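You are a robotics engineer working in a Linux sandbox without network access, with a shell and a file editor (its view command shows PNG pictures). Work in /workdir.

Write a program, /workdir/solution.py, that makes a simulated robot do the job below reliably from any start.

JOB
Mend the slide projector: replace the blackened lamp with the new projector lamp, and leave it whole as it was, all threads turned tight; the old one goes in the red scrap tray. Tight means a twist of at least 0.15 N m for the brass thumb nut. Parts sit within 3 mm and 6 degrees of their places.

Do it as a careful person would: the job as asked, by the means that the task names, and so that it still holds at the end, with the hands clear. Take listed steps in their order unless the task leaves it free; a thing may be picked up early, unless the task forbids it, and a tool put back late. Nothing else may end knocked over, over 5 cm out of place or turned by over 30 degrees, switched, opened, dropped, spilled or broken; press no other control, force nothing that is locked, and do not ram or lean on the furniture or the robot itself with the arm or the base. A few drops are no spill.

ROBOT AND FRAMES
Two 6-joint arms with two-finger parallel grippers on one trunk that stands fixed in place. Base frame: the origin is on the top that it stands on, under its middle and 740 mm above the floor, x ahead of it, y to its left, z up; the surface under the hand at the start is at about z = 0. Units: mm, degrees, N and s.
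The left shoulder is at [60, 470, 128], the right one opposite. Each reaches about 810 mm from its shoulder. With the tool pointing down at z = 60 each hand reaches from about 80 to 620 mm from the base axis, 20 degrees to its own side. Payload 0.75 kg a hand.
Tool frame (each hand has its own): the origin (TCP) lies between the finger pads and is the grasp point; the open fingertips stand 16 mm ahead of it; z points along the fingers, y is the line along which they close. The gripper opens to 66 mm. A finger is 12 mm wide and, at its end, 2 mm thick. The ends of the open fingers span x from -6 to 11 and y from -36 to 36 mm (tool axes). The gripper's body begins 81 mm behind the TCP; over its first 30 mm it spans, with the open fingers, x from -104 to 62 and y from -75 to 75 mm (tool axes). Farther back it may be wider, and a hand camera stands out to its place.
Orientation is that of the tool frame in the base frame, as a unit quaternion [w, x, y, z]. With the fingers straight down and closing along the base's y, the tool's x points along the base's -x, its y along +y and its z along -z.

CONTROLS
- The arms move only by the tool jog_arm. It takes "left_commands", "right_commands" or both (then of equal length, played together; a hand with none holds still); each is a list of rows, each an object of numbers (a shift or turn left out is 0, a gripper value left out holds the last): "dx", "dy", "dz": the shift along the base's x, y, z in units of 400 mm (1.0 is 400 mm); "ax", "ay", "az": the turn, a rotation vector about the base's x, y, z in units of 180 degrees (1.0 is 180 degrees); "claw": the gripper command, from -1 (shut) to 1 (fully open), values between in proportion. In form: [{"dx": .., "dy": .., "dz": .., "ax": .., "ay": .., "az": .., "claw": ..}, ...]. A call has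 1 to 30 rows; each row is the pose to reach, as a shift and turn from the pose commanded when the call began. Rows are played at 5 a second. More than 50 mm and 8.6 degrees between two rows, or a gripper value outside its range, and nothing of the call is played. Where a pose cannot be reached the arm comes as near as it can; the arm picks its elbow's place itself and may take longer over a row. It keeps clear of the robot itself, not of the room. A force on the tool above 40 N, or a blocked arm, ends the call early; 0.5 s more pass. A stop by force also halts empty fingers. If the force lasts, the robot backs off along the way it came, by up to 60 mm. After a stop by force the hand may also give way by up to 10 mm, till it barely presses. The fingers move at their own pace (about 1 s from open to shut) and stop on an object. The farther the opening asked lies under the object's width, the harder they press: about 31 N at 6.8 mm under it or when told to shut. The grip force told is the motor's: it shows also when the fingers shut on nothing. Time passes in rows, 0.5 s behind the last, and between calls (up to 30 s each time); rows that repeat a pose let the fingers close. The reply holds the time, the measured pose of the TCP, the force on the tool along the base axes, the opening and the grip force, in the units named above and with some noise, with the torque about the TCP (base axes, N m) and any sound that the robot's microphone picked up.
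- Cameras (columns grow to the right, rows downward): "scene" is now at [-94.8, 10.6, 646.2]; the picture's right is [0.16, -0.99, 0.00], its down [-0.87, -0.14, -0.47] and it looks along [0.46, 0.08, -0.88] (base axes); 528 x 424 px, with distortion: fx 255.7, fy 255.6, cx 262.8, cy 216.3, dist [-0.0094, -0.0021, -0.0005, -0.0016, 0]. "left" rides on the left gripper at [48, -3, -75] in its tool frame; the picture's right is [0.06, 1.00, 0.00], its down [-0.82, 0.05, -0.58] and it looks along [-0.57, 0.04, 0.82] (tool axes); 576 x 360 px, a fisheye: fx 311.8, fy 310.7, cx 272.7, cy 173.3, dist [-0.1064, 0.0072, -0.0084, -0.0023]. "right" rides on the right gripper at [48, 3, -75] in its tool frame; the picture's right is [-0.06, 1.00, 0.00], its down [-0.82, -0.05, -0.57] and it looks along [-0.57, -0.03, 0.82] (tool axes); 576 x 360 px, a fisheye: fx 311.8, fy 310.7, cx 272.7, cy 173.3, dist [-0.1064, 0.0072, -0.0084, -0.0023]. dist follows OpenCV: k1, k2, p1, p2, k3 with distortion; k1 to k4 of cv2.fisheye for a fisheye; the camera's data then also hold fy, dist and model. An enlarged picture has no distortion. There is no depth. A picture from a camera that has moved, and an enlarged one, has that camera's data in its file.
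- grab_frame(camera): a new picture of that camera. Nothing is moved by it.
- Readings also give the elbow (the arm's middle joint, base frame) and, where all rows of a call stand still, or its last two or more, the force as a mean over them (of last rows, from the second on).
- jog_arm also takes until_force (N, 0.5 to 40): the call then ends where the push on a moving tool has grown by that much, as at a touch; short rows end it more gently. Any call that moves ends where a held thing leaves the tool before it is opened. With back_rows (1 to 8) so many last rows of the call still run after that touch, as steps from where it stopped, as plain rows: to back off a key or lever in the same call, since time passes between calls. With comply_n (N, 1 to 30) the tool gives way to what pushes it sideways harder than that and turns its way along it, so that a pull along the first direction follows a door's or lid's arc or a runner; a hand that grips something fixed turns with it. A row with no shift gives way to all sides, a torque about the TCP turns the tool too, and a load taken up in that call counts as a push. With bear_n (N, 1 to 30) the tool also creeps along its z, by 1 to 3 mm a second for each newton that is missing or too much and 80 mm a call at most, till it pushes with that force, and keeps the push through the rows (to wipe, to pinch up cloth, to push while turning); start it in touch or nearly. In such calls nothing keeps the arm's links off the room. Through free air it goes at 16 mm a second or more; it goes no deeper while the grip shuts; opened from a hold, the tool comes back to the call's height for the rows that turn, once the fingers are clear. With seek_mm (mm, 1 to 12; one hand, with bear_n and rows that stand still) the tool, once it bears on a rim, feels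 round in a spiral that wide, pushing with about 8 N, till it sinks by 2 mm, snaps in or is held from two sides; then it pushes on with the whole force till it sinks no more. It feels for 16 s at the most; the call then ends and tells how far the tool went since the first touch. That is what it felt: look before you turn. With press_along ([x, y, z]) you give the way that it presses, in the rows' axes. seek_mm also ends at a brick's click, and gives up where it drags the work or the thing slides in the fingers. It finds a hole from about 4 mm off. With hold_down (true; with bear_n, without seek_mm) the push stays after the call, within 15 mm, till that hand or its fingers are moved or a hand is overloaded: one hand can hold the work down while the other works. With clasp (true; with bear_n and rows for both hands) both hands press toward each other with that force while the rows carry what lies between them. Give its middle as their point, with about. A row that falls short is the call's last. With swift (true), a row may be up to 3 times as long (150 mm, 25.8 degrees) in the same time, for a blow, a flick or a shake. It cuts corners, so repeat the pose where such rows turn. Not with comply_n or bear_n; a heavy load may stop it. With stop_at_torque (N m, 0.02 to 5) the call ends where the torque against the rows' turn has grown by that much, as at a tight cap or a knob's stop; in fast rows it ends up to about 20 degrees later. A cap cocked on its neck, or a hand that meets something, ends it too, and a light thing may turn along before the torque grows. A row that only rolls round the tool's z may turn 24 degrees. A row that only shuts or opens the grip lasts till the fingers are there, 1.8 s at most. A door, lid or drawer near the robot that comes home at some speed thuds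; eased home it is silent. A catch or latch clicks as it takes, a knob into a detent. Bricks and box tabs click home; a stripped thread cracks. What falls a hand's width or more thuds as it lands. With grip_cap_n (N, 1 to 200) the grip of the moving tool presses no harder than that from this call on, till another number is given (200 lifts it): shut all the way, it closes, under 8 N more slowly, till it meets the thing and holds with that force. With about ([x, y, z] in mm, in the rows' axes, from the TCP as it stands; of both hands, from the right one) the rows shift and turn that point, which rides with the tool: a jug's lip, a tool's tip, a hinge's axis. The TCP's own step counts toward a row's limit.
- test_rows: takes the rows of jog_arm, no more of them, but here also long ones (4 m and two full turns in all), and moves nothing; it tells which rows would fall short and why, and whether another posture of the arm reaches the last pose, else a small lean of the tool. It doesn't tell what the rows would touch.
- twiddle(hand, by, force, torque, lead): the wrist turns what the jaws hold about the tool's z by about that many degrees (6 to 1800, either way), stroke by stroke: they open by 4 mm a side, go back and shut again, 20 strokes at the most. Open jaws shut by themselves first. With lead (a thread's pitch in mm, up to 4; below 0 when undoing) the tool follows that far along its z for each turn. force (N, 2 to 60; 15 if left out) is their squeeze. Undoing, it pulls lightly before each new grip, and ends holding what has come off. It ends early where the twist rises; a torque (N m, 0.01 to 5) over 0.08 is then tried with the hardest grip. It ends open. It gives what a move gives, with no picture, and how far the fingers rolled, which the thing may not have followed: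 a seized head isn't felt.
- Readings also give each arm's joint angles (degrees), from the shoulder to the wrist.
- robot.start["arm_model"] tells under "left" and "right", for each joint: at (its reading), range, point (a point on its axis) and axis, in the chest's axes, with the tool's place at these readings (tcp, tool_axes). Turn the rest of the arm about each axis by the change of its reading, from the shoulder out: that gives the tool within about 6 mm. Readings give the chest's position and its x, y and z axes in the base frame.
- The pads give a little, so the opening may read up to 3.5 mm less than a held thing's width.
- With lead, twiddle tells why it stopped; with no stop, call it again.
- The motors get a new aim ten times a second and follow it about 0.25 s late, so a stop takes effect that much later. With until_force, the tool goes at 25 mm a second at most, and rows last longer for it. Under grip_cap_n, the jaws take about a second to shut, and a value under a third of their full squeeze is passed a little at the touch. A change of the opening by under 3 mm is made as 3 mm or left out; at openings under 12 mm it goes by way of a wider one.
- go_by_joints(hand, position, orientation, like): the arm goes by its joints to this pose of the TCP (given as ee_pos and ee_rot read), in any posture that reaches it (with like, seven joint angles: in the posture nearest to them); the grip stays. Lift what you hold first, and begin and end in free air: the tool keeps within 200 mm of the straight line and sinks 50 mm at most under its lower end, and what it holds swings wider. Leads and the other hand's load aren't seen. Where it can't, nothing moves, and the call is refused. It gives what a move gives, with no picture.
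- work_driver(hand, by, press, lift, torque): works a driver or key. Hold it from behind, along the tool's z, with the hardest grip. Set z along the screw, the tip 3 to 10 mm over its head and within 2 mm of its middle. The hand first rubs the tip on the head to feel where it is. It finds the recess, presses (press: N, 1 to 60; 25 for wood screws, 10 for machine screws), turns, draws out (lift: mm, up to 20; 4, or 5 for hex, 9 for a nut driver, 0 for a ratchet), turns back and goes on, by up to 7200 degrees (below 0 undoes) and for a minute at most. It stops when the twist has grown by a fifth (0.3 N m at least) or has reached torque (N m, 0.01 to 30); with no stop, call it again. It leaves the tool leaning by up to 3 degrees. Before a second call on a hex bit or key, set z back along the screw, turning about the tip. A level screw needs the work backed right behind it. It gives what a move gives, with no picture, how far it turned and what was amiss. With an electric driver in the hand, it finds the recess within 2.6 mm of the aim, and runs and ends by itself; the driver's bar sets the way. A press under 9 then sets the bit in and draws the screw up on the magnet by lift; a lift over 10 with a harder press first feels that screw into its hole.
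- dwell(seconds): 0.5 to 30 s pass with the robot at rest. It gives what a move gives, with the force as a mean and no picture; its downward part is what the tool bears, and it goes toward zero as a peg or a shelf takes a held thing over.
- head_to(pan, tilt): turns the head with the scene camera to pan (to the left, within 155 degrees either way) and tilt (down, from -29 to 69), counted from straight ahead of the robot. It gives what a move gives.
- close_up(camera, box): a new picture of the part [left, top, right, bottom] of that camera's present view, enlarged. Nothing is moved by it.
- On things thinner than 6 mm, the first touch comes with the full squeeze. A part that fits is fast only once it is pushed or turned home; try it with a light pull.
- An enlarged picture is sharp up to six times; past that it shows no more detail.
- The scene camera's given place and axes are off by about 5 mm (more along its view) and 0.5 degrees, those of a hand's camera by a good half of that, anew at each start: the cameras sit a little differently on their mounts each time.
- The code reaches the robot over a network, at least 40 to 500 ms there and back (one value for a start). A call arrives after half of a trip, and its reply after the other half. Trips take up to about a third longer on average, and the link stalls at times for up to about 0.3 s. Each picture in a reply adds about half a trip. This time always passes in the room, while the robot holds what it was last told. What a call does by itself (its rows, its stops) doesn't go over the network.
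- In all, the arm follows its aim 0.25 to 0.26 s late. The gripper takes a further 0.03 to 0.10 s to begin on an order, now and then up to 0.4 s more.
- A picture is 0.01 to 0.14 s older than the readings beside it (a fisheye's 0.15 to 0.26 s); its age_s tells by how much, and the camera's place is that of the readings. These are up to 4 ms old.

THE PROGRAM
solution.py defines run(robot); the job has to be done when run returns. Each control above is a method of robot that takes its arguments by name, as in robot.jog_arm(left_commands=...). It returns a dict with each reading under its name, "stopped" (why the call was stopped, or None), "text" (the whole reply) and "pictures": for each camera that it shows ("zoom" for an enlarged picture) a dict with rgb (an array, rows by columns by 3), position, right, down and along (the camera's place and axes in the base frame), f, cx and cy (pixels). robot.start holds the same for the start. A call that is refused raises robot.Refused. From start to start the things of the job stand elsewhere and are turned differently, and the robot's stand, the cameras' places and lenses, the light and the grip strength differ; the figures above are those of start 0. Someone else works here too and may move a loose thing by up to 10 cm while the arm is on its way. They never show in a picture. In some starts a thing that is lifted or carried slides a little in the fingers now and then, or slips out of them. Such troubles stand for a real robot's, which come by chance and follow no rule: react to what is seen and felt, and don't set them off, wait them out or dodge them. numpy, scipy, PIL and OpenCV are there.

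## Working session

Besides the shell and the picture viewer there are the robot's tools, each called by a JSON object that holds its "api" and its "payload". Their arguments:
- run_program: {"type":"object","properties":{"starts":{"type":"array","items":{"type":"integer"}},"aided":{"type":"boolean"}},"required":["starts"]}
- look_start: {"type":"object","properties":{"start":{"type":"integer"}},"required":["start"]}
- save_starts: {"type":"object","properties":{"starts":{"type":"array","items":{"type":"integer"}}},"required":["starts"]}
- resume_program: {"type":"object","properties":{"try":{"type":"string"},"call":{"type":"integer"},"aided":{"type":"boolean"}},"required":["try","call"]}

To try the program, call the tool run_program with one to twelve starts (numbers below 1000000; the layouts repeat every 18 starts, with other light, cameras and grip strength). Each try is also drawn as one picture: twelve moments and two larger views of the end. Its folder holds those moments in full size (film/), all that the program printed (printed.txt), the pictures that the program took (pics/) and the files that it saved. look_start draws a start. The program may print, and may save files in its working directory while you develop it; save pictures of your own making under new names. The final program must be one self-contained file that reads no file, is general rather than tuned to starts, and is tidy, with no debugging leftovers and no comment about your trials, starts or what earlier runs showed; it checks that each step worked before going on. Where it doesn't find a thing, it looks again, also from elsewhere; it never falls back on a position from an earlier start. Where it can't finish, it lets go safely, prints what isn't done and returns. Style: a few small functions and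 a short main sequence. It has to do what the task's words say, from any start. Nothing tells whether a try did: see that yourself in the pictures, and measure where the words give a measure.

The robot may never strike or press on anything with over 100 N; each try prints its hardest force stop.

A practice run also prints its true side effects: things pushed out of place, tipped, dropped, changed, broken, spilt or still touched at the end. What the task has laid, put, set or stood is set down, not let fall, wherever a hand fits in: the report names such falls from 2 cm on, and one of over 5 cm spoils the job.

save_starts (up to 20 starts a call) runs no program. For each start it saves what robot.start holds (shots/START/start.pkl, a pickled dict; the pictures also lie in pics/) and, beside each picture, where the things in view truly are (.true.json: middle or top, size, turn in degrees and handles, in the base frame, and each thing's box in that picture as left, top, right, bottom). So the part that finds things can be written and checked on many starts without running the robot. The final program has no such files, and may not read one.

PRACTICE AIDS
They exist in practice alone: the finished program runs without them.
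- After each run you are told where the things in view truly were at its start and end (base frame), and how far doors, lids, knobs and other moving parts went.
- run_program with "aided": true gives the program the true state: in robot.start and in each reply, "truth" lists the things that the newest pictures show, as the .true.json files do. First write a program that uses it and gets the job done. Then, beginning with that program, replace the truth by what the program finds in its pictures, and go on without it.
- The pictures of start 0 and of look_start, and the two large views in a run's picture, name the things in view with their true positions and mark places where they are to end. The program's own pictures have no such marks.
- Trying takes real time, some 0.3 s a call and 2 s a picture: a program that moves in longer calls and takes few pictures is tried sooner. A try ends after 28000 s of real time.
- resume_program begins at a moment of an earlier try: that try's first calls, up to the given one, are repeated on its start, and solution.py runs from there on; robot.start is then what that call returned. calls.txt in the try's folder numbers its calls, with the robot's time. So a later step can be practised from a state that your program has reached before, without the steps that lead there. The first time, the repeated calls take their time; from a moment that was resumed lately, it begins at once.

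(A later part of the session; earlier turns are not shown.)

View /workdir/pics/a.png

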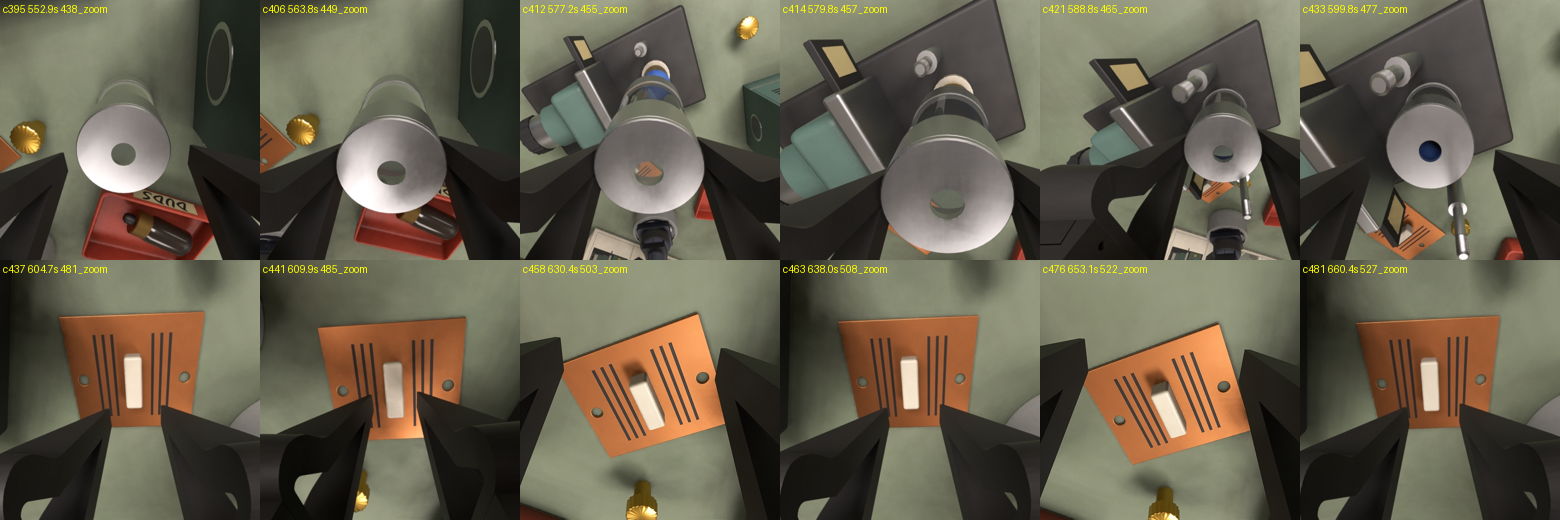

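```bash
cd /workdir && cat src/g_moves.py; sed -n 40,175p src/d_shapes.py
```

```text
# ---------------------------------------------------------------- moving about

REST = np.array([0., -25, 92, 0, 108, 0])
LIFTS = [np.array([0, -back, fold, 0, back - fold, 0])
         for back, fold in ((10, -4), (20, -8), (32, -8), (40, 15), (55, 25))]


def way(bench, arm, end, want, trials):
    """Postures that lead to `end` with the wanted room, or None. Ways grow from both ends: by lifts, then by trial."""
    ends, dice = np.array([arm.q, end]), np.random.default_rng(trials)
    tight = bench.rooms(arm, ends) - 1.5

    def clear(a, b):
        qs = np.linspace(a, b, int(np.abs((b - a) * (1, 1, 1, 0.6, 0.6, 0.3)).max() / 3) + 2)
        need = np.where(np.abs(qs[:, None] - ends).max(2) < 15, tight, want).min(1)
        return np.all(bench.rooms(arm, qs) >= np.minimum(need, want))

    if clear(*ends):
        return [end]
    grown = [[arm.q]], [[end]]
    for i in range(2 * len(LIFTS) + trials):
        mine, theirs = grown[i % 2], grown[1 - i % 2]
        if i < 2 * len(LIFTS):
            path, step = mine[0], LIFTS[i // 2]
        else:
            path = mine[dice.integers(len(mine))]
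            step = dice.uniform() * dice.normal(LIFTS[1], (30, 15, 20, 30, 30, 80))
        q = np.clip(path[-1] + step, *(arm.chain.range + (3, -3)).T)
        if clear(path[-1], q):
            mine.append(path + [q])
            for other in theirs[:6] if i < 2 * len(LIFTS) else sorted(theirs, key=lambda p: norm(p[-1] - q))[:2]:
                if clear(q, other[-1]):
                    whole = mine[-1] + other[::-1]
                    return (whole[::-1] if i % 2 else whole)[1:]
    return None


def swing(bench, arm, end):
    """To these joint angles by a clear way. If the arm is kept from them, they are barred to it for a while."""
    held, ways = arm.held, (way(bench, arm, end, *effort) for effort in ((7, 0), (2, 0), (5, 150), (-2, 400)))
    try:
        postures = next(filter(None, ways), None)
        if not postures:
            raise Trouble('the %s arm has no clear way' % arm.side)
        for q in postures:
            arm.swing(q)
    except Trouble:
        if arm.held is held:
            arm.barred.append(end)
        raise


def reach(bench, arm, goal, q):
    """To a pose and its posture: straight if it is near."""
    off = gap(arm.now(), goal)
    if norm(off[:3]) < 60 and norm(off[3:]) < 12:
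        arm.go(goal, 15)
    else:
        swing(bench, arm, q)


def rest(bench, arm):
    if np.abs(arm.q - REST).max() > 8:
        swing(bench, arm, REST)


def draw_back(bench):
    for arm in bench.arms:
        rest(bench, arm)


def choose(options, rate, what, spare=0):
    """The first option with room to spare, else the roomiest. rate(option) gives (room, postures) or None."""
    rated = []
    for option in options:
        rating = rate(option)
        if rating is not None:
            rated.append((rating[0], option, rating[1]))
            if rating[0] >= spare:
                break
    if not rated or max(r[0] for r in rated) < -4:
        raise Trouble('there is no room to ' + what)
    return max(rated, key=lambda r: r[0])[1:]


def rate_path(bench, arm, goals, width=None, skip=(), other=None):
    """Room along tool poses from the innermost to the outermost; at that one, the things in skip count too."""
    qs = arm.postures(goals)
    if qs is None:
        return None
    path = np.vstack([np.linspace(a, b, 3, endpoint=False) for a, b in zip(qs, qs[1:])] + [qs[-1:]])
    return min(bench.room(arm, path, width, skip, other), bench.room(arm, qs[-1], width, (), other)), qs


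def facing(arm, point, roll, tilt, far):
    """A tool pose from which the camera sees the point from so far, just clear of the fingers."""
    ahead = arm.mount[:3, 3] + far * unit(arm.mount[:3, 2] - 0.08 * arm.mount[:3, 1])
    return flat(*point, bearing(point - arm.chain.shoulder)) @ spin(1, -tilt) @ spin(2, roll) @ DOWN @ pose(-ahead)


def peer(bench, arm, point, far, rolls=(0, -60, 60, -120, 120), least=0):
    """Bring the camera to bear on a point, from so far or farther and tilted by at least so much."""
    def rate(T):
        q = arm.posture(T)
        return None if q is None else (bench.room(arm, q) - 15, q)
    views = [facing(arm, point, roll, tilt, far + more)
             for more, tilt, roll in product((0, 40, 80, 130), range(least, 60, 12), rolls)]
    swing(bench, arm, choose(views, rate, 'look')[1])


# ---------------------------------------------------------------- getting to know the bench

def nearest_arm(bench, point):
    return min(bench.arms, key=lambda arm: norm((point - arm.chain.shoulder)[:2]))


def look_round(bench, thing):
    """Turn the head to both sides in search of a thing, and back. Tells whether it is found."""
    side = np.sign(thing.middle()[1] or 1) if thing.T is not None else 1
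    found = False
    for pan in (70, 140, -70, -140):
        if not found:
            bench.head.turn(side * pan, 68)
            found = bench.spot(bench.head, thing)
    bench.head.turn(*bench.robot.start['head pan, tilt'])
    return found


def find(bench, thing, arm=None):
    """Find a thing that lies about: from where the hand is, from the head, and then from elsewhere."""
    near = thing.middle() if thing.T is not None else None
    if arm and not arm.held and bench.spot(arm, thing, near):
        return
    empty = [arm for arm in bench.arms if not arm.held]
    for aside in (empty, bench.arms):
        for arm in aside:
            rest(bench, arm)
        if bench.spot(bench.head, thing):
            return
    small = thing.seat is not None and thing is not bench.hood
    if small and any(bench.spot(bench.head, thing, ledge=p) for p in bench.ledges()) or look_round(bench, thing):
        return
    places = [t.middle() for t in (thing, bench.board, bench.projector) if t.T is not None]
    places += [np.array([x, y, 0.]) for x in (300, 120) for y in (-250, 250)]
    for place, rolls in product(places, ((0, -40, 40), (100, -100, 140, -140))):
        arm = nearest_arm(bench, place)
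        with suppress(Trouble):
            rest(bench, bench.other(arm))
            peer(bench, arm, place * (1, 1, 0), 300, rolls)
            if not arm.held and bench.spot(arm, thing):
                return
    raise Trouble('the %s is not to be found' % thing.name)


def find_again(bench, thing):
    """Find a thing that fell or was moved: back on its seat, caught above it, or on the table."""
    last = thing.middle()
    on_table = thing.resting(last, bearing(thing.now()[:, 0]), thing.rests[0])
    if thing.seat is not None and norm((last - apply(bench.projector.now() @ thing.seat, thing.centre))[:2]) < 60:
        thing.on, thing.T = bench.projector, thing.seat
        draw_back(bench)
        for height in (0, *thing.mouths):
            thing.T = raised(thing.seat, height)
            with suppress(Trouble):
                return bench.sight(bench.head, thing)
        if bench.projector.lost and thing is not bench.hood:
            lose(bench.projector)
    thing.on, thing.T = None, on_table
    find(bench, thing)


def calibrate(bench, arm):
    """Look at the projector from several sides, to learn where hand and camera truly are."""
    arm.jaws(30)
    bench.sight_fingers(arm)
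    arm.jaws(66)
    views = [((0, 30), 0, 290, 7.), ((80, 50), 0, 220, 5.), ((0, 30), 24, 220, 3.),
             ((-80, -50), 0, 220, 3.), ((130, -130, 0), 0, 220, 3.)]
    for rolls, least, far, doubt in views:
        peer(bench, arm, apply(bench.projector.now(), (20, 0, 130)), far, rolls, least)
        bench.sight(arm, doubt=doubt, radius=0.4 * far)
    rest(bench, arm)


def survey(bench):
    """Find the projector, measure all cameras against it, and then find the rest."""
    head = bench.head
    draw_back(bench)
    view = head.wide()
    if not bench.spot(head, bench.projector, view=view):
        find(bench, bench.projector)
    bench.sight(head, doubt=4., radius=140)
    bench.map_table(view)
    bench.main = nearest_arm(bench, bench.hood.middle())
    for arm in (bench.main, bench.other(bench.main)):
        calibrate(bench, arm)
    view = head.wide()
    missing = [t for t in (bench.tray, bench.board, bench.new) if not bench.spot(head, t, view=view)]
    bench.map_table(view)
    for thing in missing:
        try:
            find(bench, thing)
        except Trouble:
            if thing is not bench.board:
                raise
                 seat=None, mouths=(), holds=(), side_holds=(), odd_holds=(), squeeze=20, weight=0.):
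        super().__init__(pieces, boxes)
        self.name, self.tint, self.period, self.rests = name, tint, period, rests
        self.seat, self.mouths, self.squeeze, self.weight = seat, mouths, squeeze, weight
        self.holds, self.side_holds, self.odd_holds = holds, side_holds, odd_holds
        self.corners = np.vstack([s.pts for s in pieces])
        self.on, self.T, self.lost = None, None, False

    def now(self):
        return self.T if self.on is None else self.on.now() @ self.T

    def put_at(self, T, on):
        self.on, self.T = on, T if on is None else inv(on.now()) @ T

    def middle(self):
        return apply(self.now(), self.centre)

    def resting(self, place, yaw, rest):
        """Its pose on the table with its middle over that place."""
        return flat(*place[:2], 0, yaw) @ pose(-apply(rest, self.centre) * (1, 1, 0)) @ rest

    def settled(self, T):
        """How it comes to lie if it is let go on the table in that pose."""
        rest = min(self.rests, key=lambda r: abs(r[2, 2] - T[2, 2]))
        axis = 0 if rest[2, 2] > 0.5 else 2
        return T if T[2, 2] > 0.95 else self.resting(apply(T, self.centre), bearing(T[:, axis]), rest)

    def upright(self):
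        return self.now()[2, 2] > 0.8

    def on_table(self):
        return self.on is None and apply(self.T, self.corners)[:, 2].min() < 15


def bounds(pieces):
    return [(s.pts.min(0), s.pts.max(0)) for s in pieces if isinstance(s, Solid)]


def skin(low, high, step=16):
    """Points on a box."""
    ticks = [np.linspace(a, b, int((b - a) / step) + 2) for a, b in zip(low, high)]
    grid = np.stack(np.meshgrid(*ticks), -1).reshape(-1, 3)
    return grid[(np.isclose(grid, low) | np.isclose(grid, high)).any(1)]


def blocks(*spans, around=()):
    """A shape made of boxes, with more of them around it that are only to be kept clear of."""
    pieces = [box(*s) for s in spans]
    return Shape(pieces, [*bounds(pieces), *around])


def from_above(depth, width, yaws, tilts=(0,), tips=TIPS):
    """Holds with the fingertips down to this height of the thing."""
    return [Hold(flat(0, 0, depth + abs(tilt) / 12, yaw) @ DOWN @ spin(1, tilt) @ pose(-tips), width)
            for tilt in tilts for yaw in yaws]


def from_side(places, past, tilts, flips=(180, 0)):
    """Holds on a round thing at (height, width), the fingertips so far past its axis, tilted toward its top.

    They are across it, or with flips of a quarter turn on its two ends."""
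    return [Hold(flat(0, 0, height) @ spin(1, 90 + tilt) @ spin(2, flip) @ pose(p * UP - TIPS), width)
            for p in past for height, width in places for tilt in tilts for flip in flips]


def under_edge(half, yaws):
    """Slanting holds on an upturned plate, with a finger under the edge that is `half` from its middle."""
    return [Hold(spin(2, yaw) @ pose((20 - half, 0, 3)) @ spin(1, 50) @ spin(2, flip) @ pose(-TIPS), 11)
            for yaw in yaws for flip in (90, -90)]


def tipped(angle, height):
    return pose(height * UP) @ spin(1, angle)


def touching(thing, T):
    """That pose, raised or lowered till the thing touches the level 0."""
    return raised(T, -apply(T, thing.corners)[:, 2].min())


def rounded(x, y, r, z):
    """Points round a rectangle with round corners."""
    corners = np.repeat([(1, 1, 0), (-1, 1, 0), (-1, -1, 0), (1, -1, 0)], 4, 0)
    return corners * (x - r, y - r, 0) + ring(r, z, n=16)


def make_projector():
    body = [box((-58.8, 190.8), (-58.8, 58.8), (0, 34), 4, tint='dark'), box((59, 72), (-45, 45), (30, 125), 2.5),
            box((72, 116), (-36, 36), (26, 120), 7.7, tint='teal'), box((62.2, 68), (-74.8, 74.8), (64, 111.7))]
    lens = [lathe([(27, 110), (27, 146.2)], (0, 84), 'x', tint='teal'), lathe([(24, 140), (24, 168)], (0, 84), 'x'),
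            lathe([(25, 167), (25, 186)], (0, 84), 'x', tint='dark')]
    posts = [lathe(profile, (0, y), n=16) for y in (-38, 38)
             for profile in ([(5.5, 34), (5.5, 139)], [(2.9, 139), (2.9, 173.5), (2.3, 174.4)])]
    socket = [lathe([(19, 34), (19, 46)]), Mark(ring(6.3, 44), UP)]
    return Thing('projector', body + lens + posts + socket, 'teal', 360)


def make_nut(y):
    pieces = [lathe([(11.7, 19.5), (11.7, 31)], tint='brass'), lathe([(6.5, 0), (6.5, 19.6)], tint='brass')]
    return Thing('thumb nut', pieces, 'brass', 0, (np.eye(4), tipped(180, 31), tipped(75, 6.5), tipped(90, 11.7)),
                 seat=flat(0, y, 162), mouths=(12.4,), holds=from_above(13, 23.4, (0, 90, 180, 270), tips=TIPS * UP),
                 side_holds=from_side([(26, 23.4)], (5,), (43,)),
                 odd_holds=from_side([(25, 23.4)], (5,), (0, 20, -20, 43, 58, 70)) +
                 from_side([(9, 13)], (4,), (-43, -60)) + from_side([(15.5, 31)], (4,), (0,), (90, -90)))


def make_hood():
    pieces = [box((-47, 47), (-53, 53), (0, 128), tint='teal'),
              box((-28, 28), (-12, 12), (127, 145.3), 3, tint='dark')]

    def by_handle(depth, tilts, tips=TIPS):
        return from_above(depth, 24, (0, 180), tilts, tips) + from_above(depth, 56, (90, 270), tilts, tips)

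    return Thing('hood', pieces, 'teal', 180, (np.eye(4), tipped(90, 47), tipped(90, 53) @ spin(2, 90)),
                 seat=flat(0, 0, 34), mouths=(107, 15), squeeze=200, weight=1.,
                 holds=by_handle(129, (0, -12, 12, -22, 22, -32, 32)), odd_holds=by_handle(129, (-40, 40)),
                 side_holds=by_handle(134, (-45, 45, -55, 55, -65, 65), TIPS - 8 * UP))


def make_baffle():
    slots = [Mark([(-30, y - 0.9, 1.5), (30, y - 0.9, 1.5), (30, y + 0.9, 1.5), (-30, y + 0.9, 1.5)], UP)
             for y in (-26, -20, -14, 14, 20, 26)]
    holes = [Mark(ring(3.7, 0, (0, y)), -UP) for y in (-38, 38)]
    pieces = [box((-41, 41), (-47, 47), (0, 1.5), tint='copper'), box((-18, 18), (-6, 6), (0, 17), 2)]
    return Thing('heat baffle', pieces + slots + holes, 'copper', 180, (np.eye(4), tipped(180, 17)),
                 seat=flat(0, 0, 139), mouths=(35.4, 23), squeeze=200,
                 holds=from_above(2.7, 12, (0, 180), (0, -12, 12)),
                 side_holds=under_edge(41, (0, 180)) + under_edge(47, (90, 270)),
                 odd_holds=from_above(2.7, 12, (0, 180), (-6, 6, -40, 40)) +
                 from_above(2.7, 36, (90, 270), (0, -12, 12, -40, 40)))


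def make_chimney():
    pieces = [lathe([(23, 0), (23, 26.3)]), Mark(ring(20, 26.3), UP),
              lathe([(22.3, 26.5), (22.3, 73)], hides=False, shows=False),
              lathe([(22.9, 73), (22.9, 96.5), (22.5, 100.5)], sharp=50), Mark(ring(5.8, 100.5), UP),
```

```bash
cd /workdir && cat src/e_arm.py; sed -n 175,260p src/d_shapes.py
```

```text
# ---------------------------------------------------------------- what is believed, the head and the arms

class Trouble(Exception):
    """A step did not work."""


def lose(thing):
    """Give the step up; the thing is to be searched for before the next try."""
    thing.lost = True
    raise Trouble('the %s is not where it should be' % thing.name)


class Belief:
    """A Gaussian over named groups of numbers, improved by measurements."""

    def __init__(self, **spreads):
        ends = np.cumsum([len(s) for s in spreads.values()])
        self.part = {k: np.arange(e - len(s), e) for (k, s), e in zip(spreads.items(), ends)}
        self.x, self.cov = np.zeros(ends[-1]), np.diag(np.concatenate(list(spreads.values())) ** 2.)

    def __getitem__(self, name):
        return self.x[self.part[name]]

    def slopes(self, names, f, x):
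        at = lambda y: f(*[y[self.part[n]] for n in names])
        value = at(x)
        J = np.zeros((len(value), len(x)))
        for i in np.concatenate([self.part[n] for n in names]):
            J[:, i] = (at(x + 0.01 * (np.arange(len(x)) == i)) - value) / 0.01
        return value, J

    def learn(self, names, f, noise):
        """Take in that f(the named groups) is zero, but for a noise of that covariance."""
        x = self.x
        for _ in range(3):
            miss, J = self.slopes(names, f, x)
            gain = np.linalg.solve(J @ self.cov @ J.T + noise, J @ self.cov).T
            x = self.x - gain @ (miss + J @ (self.x - x))
        self.x, self.cov = x, self.cov - gain @ J @ self.cov
        self.cov = (self.cov + self.cov.T) / 2

    def loosen(self, name, spread):
        self.cov[self.part[name], self.part[name]] += np.asarray(spread, float) ** 2


def enlarged(robot, camera, lens, T, point, radius):
    """A close picture of a ball round the point, from a camera at T."""
    q = apply(inv(T), point)
    uv = np.clip(lens.pixels(q), 30, (lens.w - 30, lens.h - 30))
    half = max(np.arctan2(radius, norm(q)) * lens.f[0], 30)
    frame = np.clip(np.r_[uv - half, uv + half], 0, (lens.w, lens.h) * 2)
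    return View(robot.close_up(camera=camera, box=frame.tolist())['pictures']['zoom'])


class Head:
    """The scene camera. A view's pose(x) is the camera's true pose if its group of the belief is x."""
    side, held, spread = 'head', None, np.array([4, 4, 6, 0.4, 0.4, 0.4])

    def __init__(self, robot, belief):
        self.robot, self.belief, self.lens = robot, belief, View(robot.start['pictures']['scene'])

    def turn(self, pan, tilt):
        self.robot.head_to(pan=float(pan), tilt=float(tilt))
        self.lens = View(self.robot.grab_frame(camera='scene')['pictures']['scene'])

    def placed(self, view):
        within = inv(self.lens.T) @ view.T
        view.pose = lambda x: self.lens.T @ nudge(x) @ within
        view.T = view.pose(self.belief['head'])
        return view

    def wide(self):
        return self.placed(View(self.robot.grab_frame(camera='scene')['pictures']['scene']))

    def picture(self, point, radius):
        T = self.lens.T @ nudge(self.belief['head'])
        return self.placed(enlarged(self.robot, 'scene', self.lens, T, point, radius))


class Lag:
    """How far each joint comes to rest behind its aim, learned as the arm moves.

    It sums a constant, the sag under the arm's weight and under a load, and a friction that grows with the weight."""

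    def __init__(self, chain):
        self.chain = chain
        self.gains = np.array([[0, 0, 0, 0.3, 0]] + [[0, 0.6, 0.3, 0.35, 0.15]] * 2 + [[0, 0.6, 0.6, 0.1, 0]] * 3)
        self.cov = np.array([np.diag([0.2, 0.4, 0.2, 0.15, 0.1]) ** 2] * 6)

    def terms(self, q, load, sign):
        lever, sign = self.chain.rises(q) / np.radians(300), np.broadcast_to(sign, 6)
        return np.column_stack([np.ones(6), lever, lever * load, sign, sign * np.abs(lever)])

    def __call__(self, q, load, sign):
        return (self.terms(q, load, sign) * self.gains).sum(1)

    def learn(self, q, load, sign, lag):
        terms, miss = self.terms(q, load, sign), np.clip(lag - self(q, load, sign), -1, 1)
        for j in np.nonzero(sign)[0]:
            self.cov[j] += np.diag([0.06, 0, 0, 0.02, 0]) ** 2
            pull = self.cov[j] @ terms[j]
            gain = pull / (terms[j] @ pull + 0.13 ** 2)
            self.gains[j] += gain * miss[j]
            self.cov[j] -= np.outer(gain, pull)


class Arm:
    """One arm. Poses given to it and told by it are true ones: readings corrected by the belief."""
    # Joint zeros, joint scales, sag, sag under a load, the arm's foot, the camera's mount.
    spread = np.r_[1.5, 1.5, 1.5, 3, 3, 3, [0.4] * 6, [0.5] * 6, [0.3] * 6, [2] * 3, [0.3] * 3, [3] * 3, [0.25] * 3]

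    def __init__(self, robot, side, belief):
        self.robot, self.side, self.belief = robot, side, belief
        self.chain = Chain(robot.start, side)
        self.lag, self.slid = Lag(self.chain), np.zeros(6)
        self.held, self.span, self.snapped, self.barred = None, 0., False, []
        self.take_in(robot.start)
        self.lens = View(robot.start['pictures'][side])
        self.mount, self.aim = inv(self.read) @ self.lens.T, self.read

    # -- where it is

    def take_in(self, reply):
        s = self.side
        w, x, y, z = reply[s + '_ee_rot']
        self.width, self.push = reply[s + '_gripper_width'], reply[s + '_force'][2]
        self.torque = np.array(reply[s + '_ft_torque'])
        self.q = np.array(reply[s + '_joint angles'])[self.chain.real] * self.chain.sense
        self.set_reading(pose(reply[s + '_ee_pos'], Rotation.from_quat([x, y, z, w]).as_matrix()))

    def set_reading(self, T):
        self.read, self.q = T, self.chain.near(T, self.q)

    def load(self):
        return self.held.weight if self.held else 0.

    def links(self, q, x=None, load=None):
        """The true poses of tool, upper arm and forearm at the read joint angles q."""
        x = self.belief[self.side] if x is None else x
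        bend = (x[12:18] + x[18:24] * (self.load() if load is None else load)) * self.chain.rises(q) / np.radians(300)
        q = q + x[:6] + x[6:12] * np.sin(np.radians(q - (60, 0, 90, 0, 90, 0))) + bend
        return nudge(x[24:30]) @ np.array(self.chain.links(q))

    def now(self):
        return self.links(self.q)[0]

    def camera(self, x=None):
        """The camera's true pose in the tool's frame."""
        return self.mount @ nudge((self.belief[self.side] if x is None else x)[30:])

    def shapes(self, q=None, width=None):
        """Its fingers, hand and links with their poses."""
        tool, upper, fore = self.links(self.q if q is None else q)
        half = (self.width if width is None else width) / 2
        fingers = [(FINGERS[s], tool @ pose((0, s * half, 0))) for s in FINGERS]
        return fingers + [(HAND, tool), (FOREARM, fore), (UPPER_ARM, upper)]

    def joints_for(self, goal, q):
        """The joint angles, near q, to be read when the tool truly is at goal; None if out of reach."""
        for _ in range(3):
            q = self.chain.solve(moved(self.chain.tool(q), gap(self.links(q)[0], goal)), q)
            if q is None:
                return None
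        return q

    def posture(self, goal, near=None):
        """Joint angles for goal that leave some room to the joints' ends and to the wrist's dead point, or None."""
        q = min(self.chain.postures(goal), key=lambda q: abs(q[3]), default=None) if near is None else near
        q = None if q is None else self.joints_for(goal, q)
        if q is None or any(np.abs(q - bad).max() <= 12 for bad in self.barred):
            return None
        roomy = np.all(np.abs(q - self.chain.range.T).min(0) > (8, 2, 6, 8, 1.5, 8)) and abs(q[4]) > 14
        return q if roomy and (near is None or np.abs(q - near).max() < 70) else None

    def postures(self, goals):
        """The same for poses that the tool passes one after the other; None unless it reaches all."""
        qs = []
        for goal in goals:
            qs.append(self.posture(goal, qs[-1] if qs else None))
            if qs[-1] is None:
                return None
        return np.array(qs)

    # -- moving

    def call(self, name, aim, **arguments):
        """A move to a new commanded pose. Tells whether a twist that was asked for has ended it."""
        reply = getattr(self.robot, name)(**arguments)
        self.take_in(reply)
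        self.snapped, stopped = 'snap' in reply['text'], reply['stopped']
        self.aim = self.chain.tool(self.q + self.lag(self.q, self.load(), 0)) if stopped else aim
        if self.held and self.width < self.span - 5:
            lose(self.release(None))
        if stopped and 'stop_at_torque' not in arguments:
            raise Trouble('the %s arm was stopped: %s' % (self.side, stopped))
        return bool(stopped)

    def aimed(self):
        """The joint angles of the commanded pose."""
        return self.chain.near(self.aim, self.q)

    def rows(self, steps, width=None, **options):
        """Play shifts and turns of the commanded pose; the jaws get their order with the first."""
        rows = [dict(zip(('dx', 'dy', 'dz', 'ax', 'ay', 'az'), (s / np.repeat((400, 180), 3)).tolist())) for s in steps]
        if width is not None:
            rows[0]['claw'] = float(np.clip(width / 33 - 1, -1, 1))
        return self.call('jog_arm', moved(self.aim, steps[-1]), **{self.side + '_commands': rows}, **options)

    def jaws(self, width, **options):
        self.rows([np.zeros(6)], width, **options)

    def go(self, goal, pace=25.):
        """Straight to goal, `pace` mm a row, allowing for the joints' friction."""
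        start, end = self.q, self.joints_for(goal, self.q)
        if end is None or np.abs(end - start).max() > 100:
            raise Trouble('the %s arm does not reach' % self.side)
        self.slid = np.sign(end - start) * (np.abs(end - start) > 0.06)
        back, ahead, wanted = (self.lag(end, self.load(), sign) for sign in (-1, 1, self.slid))
        lead = np.where(self.slid, wanted, np.clip(self.aimed() - start, back, np.maximum(ahead, back)))
        way = gap(self.aim, self.chain.tool(end + lead))
        n = int(np.clip(np.ceil(max(norm(way[:3]) / pace, norm(way[3:]) / 6)), 1, 30))
        slack = gap(self.aim, self.chain.tool(start + lead)) * (n > 1) * (norm(self.aimed() - start - lead) < 3)
        self.rows([slack + (way - slack) * (i + 1) / n for i in range(n)])

    def adapt(self):
        """After a move through free air: learn how far the joints that were to move trail their aim."""
        self.lag.learn(self.q, self.load(), self.slid, self.aimed() - self.q)

    def settle(self, goal, within=0.6, point=TIPS, tries=5):
        """Go on correcting till that point of the tool is within so many mm of its place."""
        for _ in range(tries):
            if norm((apply(self.now(), point) - apply(goal, point)) @ goal[:3, :3] * (1, 1, 0.4)) < within:
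                break
            self.go(goal)
            self.adapt()

    def feel(self, goal, way, give, beyond=0., step=2.5):
        """Step along `way` to goal and beyond, till something keeps the tool `give` mm behind.

        Returns how far goal still is."""
        short = lambda: (goal - self.now())[:3, 3] @ way
        aim = short()
        while short() - aim < give and aim > -beyond:
            aim = max(aim - step, -beyond)
            self.go(pose(-aim * way) @ goal, step)
            if self.snapped or self.push > 15:
                break
        return short()

    def press(self, force):
        """Bear down by so many more newtons; each soft joint takes its share, so that the tool does not tilt."""
        give = -0.0143 * force * self.chain.rises(self.q)
        self.rows([gap(self.aim, self.chain.tool(self.aimed() + give))] * 2)

    def swing(self, end):
        """To these joint angles, all joints moving evenly; piece by piece where the robot refuses the whole way."""
        first, middle, last = self.chain.tool(np.linspace(self.q, end, 3))[:, :3, 3]
        steady = not self.held or wrist_keeps_bent(self.q, end) or norm(last - first) < 40
        try:
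            if steady and norm(middle - (first + last) / 2) < 150:
                return self.by_joints(end)
        except self.robot.Refused:
            if np.abs(end - self.q).max() < 25:
                self.go(self.links(end)[0], 15)
                if np.abs(end - self.q).max() > 4:
                    raise Trouble('the %s arm is in its own way' % self.side)
                return
        self.swing((self.q + end) / 2)
        self.swing(end)

    def by_joints(self, end):
        self.slid = np.where(np.abs(end - self.q) > 1, np.sign(end - self.q), 0)
        end = np.clip(end + self.lag(end, self.load(), self.slid), *(self.chain.range + (0.3, -0.3)).T)
        if self.held and wrist_keeps_bent(self.q, end):
            self.carry(end)
        aim = self.chain.tool(end)
        x, y, z, w = Rotation.from_matrix(aim[:3, :3]).as_quat()
        self.call('go_by_joints', aim, hand=self.side, position=aim[:3, 3].tolist(), orientation=[w, x, y, z],
                  like=np.insert(end * self.chain.sense, 2, 0).tolist())
        self.adapt()

    def carry(self, end):
        """Lead the aim to these joint angles so slowly that a thing which slips out is not flung away."""
        start = self.aimed()
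        tools = self.chain.tool(np.linspace(start, end, 11))
        tenth = np.array([gap(a, b) for a, b in zip(tools, tools[1:])]).reshape(-1, 2, 3)
        n = int(max(10 * (np.linalg.norm(tenth, axis=2) / (14, 6)).max(), np.abs(end - start).max() / 6)) + 1
        for tools in np.array_split(self.chain.tool(np.linspace(start, end, n + 1)[1:]), n // 28 + 1):
            self.rows([gap(self.aim, T) for T in tools])

    def roll(self, by, ahead, width, **options):
        """Set the jaws, then turn the wrist about the tool's z and go so far along it."""
        n, z = int(abs(by) / 23) + 1, self.aim[:3, 2]
        return self.rows([np.r_[z * ahead, z * by] * i / n for i in range(n + 1)], width, **options)

    def twist(self, by):
        """Turn the wrist on a little and rest. Returns the torque against the turn."""
        z = self.aim[:3, 2]
        self.rows([np.r_[0, 0, 0, z * by]] * 4)
        return -self.torque @ z

    # -- holding

    def grasp(self, thing, width):
        """Shut the jaws on a thing, and check by their width that it is between them."""
        self.jaws(0, grip_cap_n=thing.squeeze)
        self.jaws(0)
        if not width - 5 < self.width < width + 3:
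            self.jaws(width + 14)
            raise Trouble('the fingers missed the %s' % thing.name)
        self.held, self.span = thing, self.width
        thing.put_at(thing.now(), self)

    def release(self, onto):
        thing, self.held = self.held, None
        thing.put_at(thing.now(), onto)
        return thing

    # -- its camera

    def placed(self, view):
        """A view's pose(x) is the camera's true pose if the arm's group of the belief is x."""
        self.set_reading(view.T @ inv(self.mount))
        q, load = self.q, self.load()
        view.pose = lambda x: self.links(q, x, load)[0] @ self.camera(x)
        view.T = view.pose(self.belief[self.side])
        return view

    def wide(self):
        return self.placed(View(self.robot.grab_frame(camera=self.side)['pictures'][self.side]))

    def picture(self, point, radius):
        return self.placed(enlarged(self.robot, self.side, self.lens, self.now() @ self.camera(), point, radius))
              lathe([(22.9, 73), (22.9, 96.5), (22.5, 100.5)], sharp=50), Mark(ring(5.8, 100.5), UP),
              lathe([(22, 99), (22, 100)], tint='steel', shows=False)]
    return Thing('chimney', pieces, 'steel', 0, (np.eye(4), tipped(180, 100.5), tipped(90, 23)),
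                 seat=flat(0, 0, 34), mouths=(84, 12), holds=from_above(80, 45.5, (70, 110, 250, 290), (0, -12, 12)),
                 side_holds=from_side([(66, 45)], (8,), (45, 38)),
                 odd_holds=from_side([(60, 45)], (8,), (45, 0, 20)) + from_side([(36, 45)], (8,), (-45, -20)))


def make_lamp(name, dome):
    pieces = [lathe([(3.9, 0), (5.9, 2.8), (5.9, 11.5)], n=16), lathe([(14.4, 11.5), (14.4, 27.7)], tint='brass'),
              lathe([(14.4, 27.7), (16, 32), (16, 73)], hides=dome == 'dark'),
              lathe([(16, 73), (15.2, 80), (10.8, 85), (1, 87.5)], tint=dome)]
    return Thing(name, pieces, 'brass' if dome == 'dark' else dome, 0, (tipped(90, 18),),
                 seat=flat(0, 0, 35), mouths=(11,), squeeze=28, holds=from_above(65, 32, (70, 110, 250, 290)),
                 side_holds=from_side([(38, 32), (20, 28.8), (45, 32)], (11, 8, 4), (0, -20, 20)),
                 odd_holds=from_side([(56, 32), (67, 32)], (8, 4), (0, -20, 20)) +
                 from_side([(38, 32), (20, 28.8), (67, 32)], (6,), (-35, 35, -50, 50)))


def make_tray():
    pieces = [Solid(np.vstack([rounded(64, 49, 9, 0), rounded(65, 50, 9, 29.5)]), 'red', sharp=100, hides=False),
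              Mark(rounded(62, 47, 6, 30), UP)]
    walls = [((-65, -50, 0), (-62, 50, 30)), ((62, -50, 0), (65, 50, 30)),
             ((-65, -50, 0), (65, -47, 30)), ((-65, 47, 0), (65, 50, 30))]
    return Thing('scrap tray', pieces, 'red', 180, boxes=walls + [((-65, -50, 0), (65, 50, 3))])


def make_board():
    pieces = [box((-55, 55), (-45, 45), (0, 7.6), tint='wood'), box((-15, 15), (-7, 23), (7.6, 20.8), tint='wood'),
              Mark(ring(6.7, 20.8, (0, 8)), UP)]
    return Thing('lamp board', pieces, 'wood', 360)


# ---------------------------------------------------------------- the robot's own shape

def make_finger(side):
    """A finger in the tool's frame, with the jaws shut. It is drawn a little too thick, to hide its own edges."""
    z = np.r_[np.linspace(15.8, -50, 9), -78]
    x0, x1, y0, y1 = (np.interp(-z, (-15.8, 50), ends) for ends in ((-0.9, -24.7), (8.7, 24.1), (0, 6.5), (1.8, 23.1)))
    corners = np.array([[(x, side * y, h) for x in (a, b) for y in (c, d)] for a, b, c, d, h in zip(x0, x1, y0, y1, z)])
    thick = np.vstack([corners[[0, -2, -1]].reshape(-1, 3) + d for d in product((-1, 1), (-0.8, 0.8), (0.6,))])
    finger = Shape([Solid(thick)], [(corners[i:i + 2].min((0, 1)), corners[i:i + 2].max((0, 1))) for i in range(9)])
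    finger.skin = np.vstack([corners, (corners[:, :2] + corners[:, 2:]).repeat(2, 1) / 2]).reshape(-1, 3)
    finger.exact = [Solid(corners[[0, -2]].reshape(-1, 3), sharp=100)]
    return finger


FINGERS = {side: make_finger(side) for side in (-1, 1)}
HAND = blocks(((-22, 24), (-75, 75), (-112, -78)), ((-28, 28), (-32, 32), (-230, -105)),
              ((-106, -20), (-24, 24), (-142, -92)), ((20, 62), (-10, 10), (-100, -70)))
FOREARM = blocks(((-35, 35), (-35, 35), (-30, 320)))
UPPER_ARM = blocks(((-40, 40), (-35, 35), (165, 330)))
POLE = Shape([Solid([(x - z * 0.3, y, z) for x, y, z in product((-26, 26), (-26, 26), (0, 520))]),
              box((-48, 48), (-48, 48), (0, 20))],
             [((-48, -48, 0), (48, 48, 20))] +
             [((-50 - z * 0.3, -26, z), (26 - z * 0.3, 26, z + 80)) for z in range(0, 640, 80)])
FOOT = blocks(((-105, 105), (-45, 45), (-128, -103)), ((-75, 75), (-100, 100), (-128, -103)),
              ((-60, 60), (-60, 60), (-128, 60)), ((-210, -50), (-50, 50), (-128, -45)),
              around=[((-76, -76, -128), (76, 76, 62)), ((-100, -100, -128), (100, 100, -30))])
```

```bash
cd /workdir && sed -n 195,330p src/f_bench.py; cat mk.py; cat zdev.py | head -90
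```

```text
            if best > 0.7 and elsewhere or best > 0.85 and len(thing.rests) == 1:
                continue
            if elsewhere:
                at = thing.middle()
                close = eye.picture(at, norm(thing.size) / 2 + 25)
            share = self.look(eye, thing, 8., close)
            length = self.in_view(close, eye, thing)
            if share > SURE and length > 1.2 * norm(thing.size) and likely(thing.middle()):
                found, best = found + [((share - 0.5) * length, thing.T)], max(best, share)
        if not found:
            thing.on, thing.T = was
            return False
        _, T = max(found, key=lambda f: f[0])
        if thing.period == 180 and was[1] is not None and was[0] is None:
            T = min(T, T @ spin(2, 180), key=lambda T: norm(gap(was[1], T)[3:]))
        thing.T = flat(*T[:2, 3], 0, bearing(T[:, 0])) if thing is self.projector else T
        self.belief.loosen('projector', np.array([4, 4, 1.5]) * (thing is self.projector))
        return True

    # -- room

    def map_table(self, view):
        """For each cell of the table: how far to the edge of the bare table, and to something large and unknown."""
        cells = np.moveaxis(np.mgrid[:120, :160], 0, -1) * CELL + CORNER
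        q = apply(inv(view.T), np.dstack([cells, np.zeros(cells.shape[:2])]))
        uv = view.pixels(q)
        u, v = np.clip(uv, 0, (view.w - 1, view.h - 1)).round().astype(int).transpose(2, 0, 1)
        covered = cv2.dilate(paint(view, self.scene(view, self.head)), np.ones((9, 9)))
        seen = view.inside(uv) & (q[..., 2] > 0.5 * np.linalg.norm(q, axis=2)) & (covered[v, u] == 0)
        bare = seen & (cv2.medianBlur(tinted(view, table_hue(view), 'table'), 5)[v, u] > 0.15)
        bare = ndimage.binary_opening(bare | ~seen, iterations=3) & bare
        other = ~bare[tuple(ndimage.distance_transform_edt(~seen, return_distances=False, return_indices=True))]
        label, _ = ndimage.label(ndimage.binary_opening(other, iterations=2, border_value=1))
        large = (label > 0) & (np.bincount(label.ravel())[label] > 500)
        self.bare, self.to_wall = (CELL * ndimage.distance_transform_edt(m) for m in (bare, ~large))

    @staticmethod
    def on_map(values, pts):
        return ndimage.map_coordinates(values, ((np.atleast_2d(pts)[:, :2] - CORNER) / CELL).T, order=1, mode='nearest')

    def clearance(self, pts, shapes, walls=True):
        """How far each point is from these shapes and, where walls is true, from what is large and unknown."""
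        far = np.full(len(pts), 99.)
        if self.to_wall is not None:
            to_wall = np.hypot(np.maximum(self.on_map(self.to_wall, pts) - CELL, 0), np.maximum(pts[:, 2] - TALL, 0))
            far = np.where(walls, to_wall, far)
        for shape, T in shapes:
            far = np.minimum(far, shape.distance(apply(inv(T), pts)))
        return far

    def obstacles(self, arm, skip=()):
        return [(t, t.now()) for t in self.known() if t.on is not arm and t not in skip] + self.stand

    def room(self, *what):
        return float(self.rooms(*what).min())

    def rooms(self, arm, qs, width=None, skip=(), other=None):
        """The room, beyond a margin, that the arm has at each of these sets of joint angles.

        Things in skip don't count; other: the other arm's shapes, if it is to be elsewhere by then."""
        own, margins = arm.shapes(np.atleast_2d(qs), width), [1.5, 1.5, 7, 12, 13]
        if arm.held and arm.held not in skip:
            own, margins = own + [(arm.held, own[2][1] @ arm.held.T)], margins + [4]
        pts = np.hstack([apply(T, shape.skin) for shape, T in own])
        margin = np.broadcast_to(np.repeat(margins, [len(shape.skin) for shape, _ in own]), pts.shape[:2])
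        shapes = self.obstacles(arm, skip) + (self.other(arm).shapes() if other is None else other)
        far = self.clearance(pts.reshape(-1, 3), shapes, margin.ravel() < 13).reshape(margin.shape)
        return (np.minimum(far, pts[..., 2]) - margin).min(1)
"""mk.py [key=value ...] [from=RUN:STEP] [x=extra.py] -> solution.py with the development wrapper;  mk.py final"""
import sys,glob,pickle,base64,zlib
src=''.join(open(f).read() for f in sorted(glob.glob('/workdir/src/[a-y]_*.py')))
if sys.argv[1:]==['final']: open('/workdir/solution.py','w').write(src); sys.exit()
opt={}; extra=''
for a in sys.argv[1:]:
    k,v=a.split('=')
    if k=='from':
        run,step=v.split(':'); n,st=pickle.load(open(glob.glob(f'/workdir/runs/{run}*/states.pkl')[0],'rb'))[int(step)]
        opt.update(state=base64.b64encode(zlib.compress(pickle.dumps(st))).decode(),first=int(step)+1,calls=n); print('resume',glob.glob(f'/workdir/runs/{run}*')[0],'call',n)
    elif k=='x': extra=open(v).read()
    else: opt[k]=int(v)
open('/workdir/solution.py','w').write(src+extra+'\nOPT=%r\n'%opt+open('/workdir/zdev.py').read())


# ================= development wrapper (not part of the final program)
import pickle, builtins, base64, zlib, sys, time, traceback, os
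np.set_printoptions(precision=2,suppress=True,linewidth=250)
LOG=open('log.txt','w'); D=dict(t=0,b=None,n=0,truth=None,fits=[],cpu=0)
_print=builtins.print
def log(*a): _print(*a,file=LOG,flush=True)
def print(*a): log('PRINT',*a,'<'.join(f.name for f in traceback.extract_tb(sys.exc_info()[2])[:0:-1] if f.name not in('call','w_sight','w_look'))); _print(*a)
def who(k=2):
    f=sys._getframe(k); n=[]
    while f and len(n)<3:
        c=f.f_code.co_name
        if c not in('note_call','by_joints','<lambda>','<listcomp>','<genexpr>','rows','call','attempt','run','w_fit','w_sight','w_look'): n.append(c)
        f=f.f_back
    return '<'.join(n)
class Proxy:
    def __init__(s,r,start): s.r=r; s.start=start; s.Refused=r.Refused
    def __getattr__(s,name):
        def f(**kw):
            try: r=getattr(s.r,name)(**kw)
            except s.Refused as e: log('REFUSED',name,e,who()); raise
            D['t']=r.get('time_s',D['t']); D['r']=r; D['n']+=1
            if r.get('truth'): D['truth']=r['truth']
            return r
        return f
_call=Arm.call
def call(a,name,aim,**kw):
    q0=a.q; n=D['n']
    try: return _call(a,name,aim,**kw)
    finally:
        if D['n']>n: note_call(a,name,q0)
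        else: log('   from',q0.round(0),'to',np.round(kw.get('like',0)))
def note_call(a,name,q0):
    out=D['r']['stopped']; D.setdefault('q',[]).append((a.side,who(),q0,a.q,a.aimed(),a.lag(a.q,a.load(),a.slid),a.slid,a.load())); r=D['r']; h=a.side; b=D['b']; T=a.now()
    if b.projector.T is not None and norm((T[:3,3]-b.projector.T[:3,3])[:2])<75: T=inv(b.projector.T)@T; tag='P'
    else: tag='B'
    extra=[l for l in r['text'].split('\n') if l and not l.startswith(('left_','right_','chest','head','time_s','left joints','right joints','truth'))]
    log(f"{r['time_s']:.1f} {h[0]} {who()} {tag}{T[:3,3].round(1)} ln{np.degrees(T[:2,2]).round(1)} j6 {a.q[5]:.0f} lag{gap(a.read,a.aim)[[0,1,2,5]].round(1) if name=='jog_arm' else ''} F{r[h+'_force']} Mz{r[h+'_ft_torque'][2]} w{a.width}/{r[h+'_finger_force']}",out or '',extra or '')
Arm.call=call
def overlay(view,things,used):
    im=view.rgb.copy(); rows=outline(view,things,used,6)
    if len(rows):
        cols=[(255,0,255),(255,255,0),(0,255,255),(255,60,60),(80,255,80),(255,255,255)]
        for r,p in zip(rows,view.pixels(placed(rows,[T for _,T in things]))): cv2.circle(im,(int(p[0]*16),int(p[1]*16)),12,cols[int(r[0])%6],-1,cv2.LINE_AA,4)
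    return im
def keep(view,things,used,text):
    k=len(D['fits']); D['fits'].append(0)
    if OPT.get('pics',1):
        im=overlay(view,things,used); cv2.putText(im,f'{k} '+text,(4,16),0,.55,(255,255,0),2); D.setdefault('ims',[]).append(cv2.imencode('.jpg',im[...,::-1],[1,85])[1].tobytes())
    return k
def tr(t):
    key={'projector':'slide','hood':'hood','heat baffle':'baffle','chimney':'chimney','new lamp':'new','old lamp':'blackened','scrap tray':'tray','lamp board':'board','thumb nut':'nut'}.get(t.name,'zzz')
    c=[np.array(x['centre'])-t.middle() for x in D['truth'] or [] if key in x['name'] and 'centre' in x]
    return ('err',min(c,key=norm).round(1),'tilt',[x.get('tilt') for x in D['truth'] if key in x['name']]) if c else ''
_fit=Bench.fit
def w_fit(b,view,eye,loose,*a,**k):
    t0=time.process_time(); out=_fit(b,view,eye,loose,*a,**k); fit,share,poses=out; names=[t.name for t in loose]
    n=keep(view,fit.scene(fit.x),range(len(loose)),f'{names[0]} {share:.2f}')
    if OPT.get('raw'): D.setdefault('raw',{})[n]=dict(view={k:v for k,v in view.__dict__.items() if k not in('tones','hues','pose')},eye=eye.side,state=state(b,False))
    x=fit.x.reshape(-1,6)
    log(f"  FIT{n} {eye.side[0]} {who()} {share:.2f} n{len(fit.off)} {time.process_time()-t0:.1f}s",'cam '+str(x[0].round(1)) if norm(x[0])>.02 else '',*[f"| {t.name} {fit.share(i,2):.2f} {x[i+1].round(1)}" for i,t in enumerate(loose) if norm(x[i+1])>.02])
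    return out
Bench.fit=w_fit
_look=Bench.look
def w_look(b,eye,t,*a,**k):
    s=_look(b,eye,t,*a,**k); log('   ->',t.name,t.middle().round(1),'axis',t.now()[:3,2].round(2),'yaw',round(bearing(t.now()[:,0])),*(('inhand',apply(inv(t.T),TIPS).round(1),inv(t.T)[:3,2].round(3)) if isinstance(t.on,Arm) else ()),*tr(t)); return s
Bench.look=w_look
_sf=Bench.sight_fingers
def w_sf(b,arm):
    F=[]; oi=Fit.__init__
    def init(f,*a,**k): oi(f,*a,**k); F.append(f)
    Fit.__init__=init
    try: _sf(b,arm)
    finally: Fit.__init__=oi
    f=max(F,key=lambda f:f.share(px=2)); n=''; log(f'  FIT{n} fingers',[round(g.share(px=2),2) for g in F],f.x,np.sqrt(np.diag(f.cov)))
Bench.sight_fingers=w_sf
_cal=calibrate
def calibrate(b,arm): _cal(b,arm); x=b.belief[arm.side]; log('CAL',arm.side,x[:6],x[24:30],x[30:],b.projector.T[:2,3],bearing(b.projector.T[:,0]),*tr(b.hood))
_mis=misfit
def misfit(b,arm,p): r=_mis(b,arm,p); log('MISFIT',p.name,np.round(r,1),gap(p.seat,p.T),*tr(p)); return r
_tg=tighten
def tighten(*a): r=_tg(*a); log('TIGHTEN',round(r,3)); return r
SH=[FINGERS[-1],FINGERS[1],HAND,FOREARM,UPPER_ARM]
def bare(v): return {k:(x if k!='rgb' else None) for k,x in v.__dict__.items() if k not in('tones','hues','pose')}
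def state(b,full=True):
    ids=b.things+b.arms; ix=lambda o:None if o is None else ids.index(o)
    st=dict(x=b.belief.x.copy(),things=[(ix(t.on),t.T) for t in b.things],main=ix(getattr(b,'main',None)),
      arms=[dict({n:getattr(a,n) for n in('mount','aim','span','q','read','width')},held=ix(a.held),lagm=(a.lag.gains.copy(),a.lag.cov.copy())) for a in b.arms])
    if full:
```

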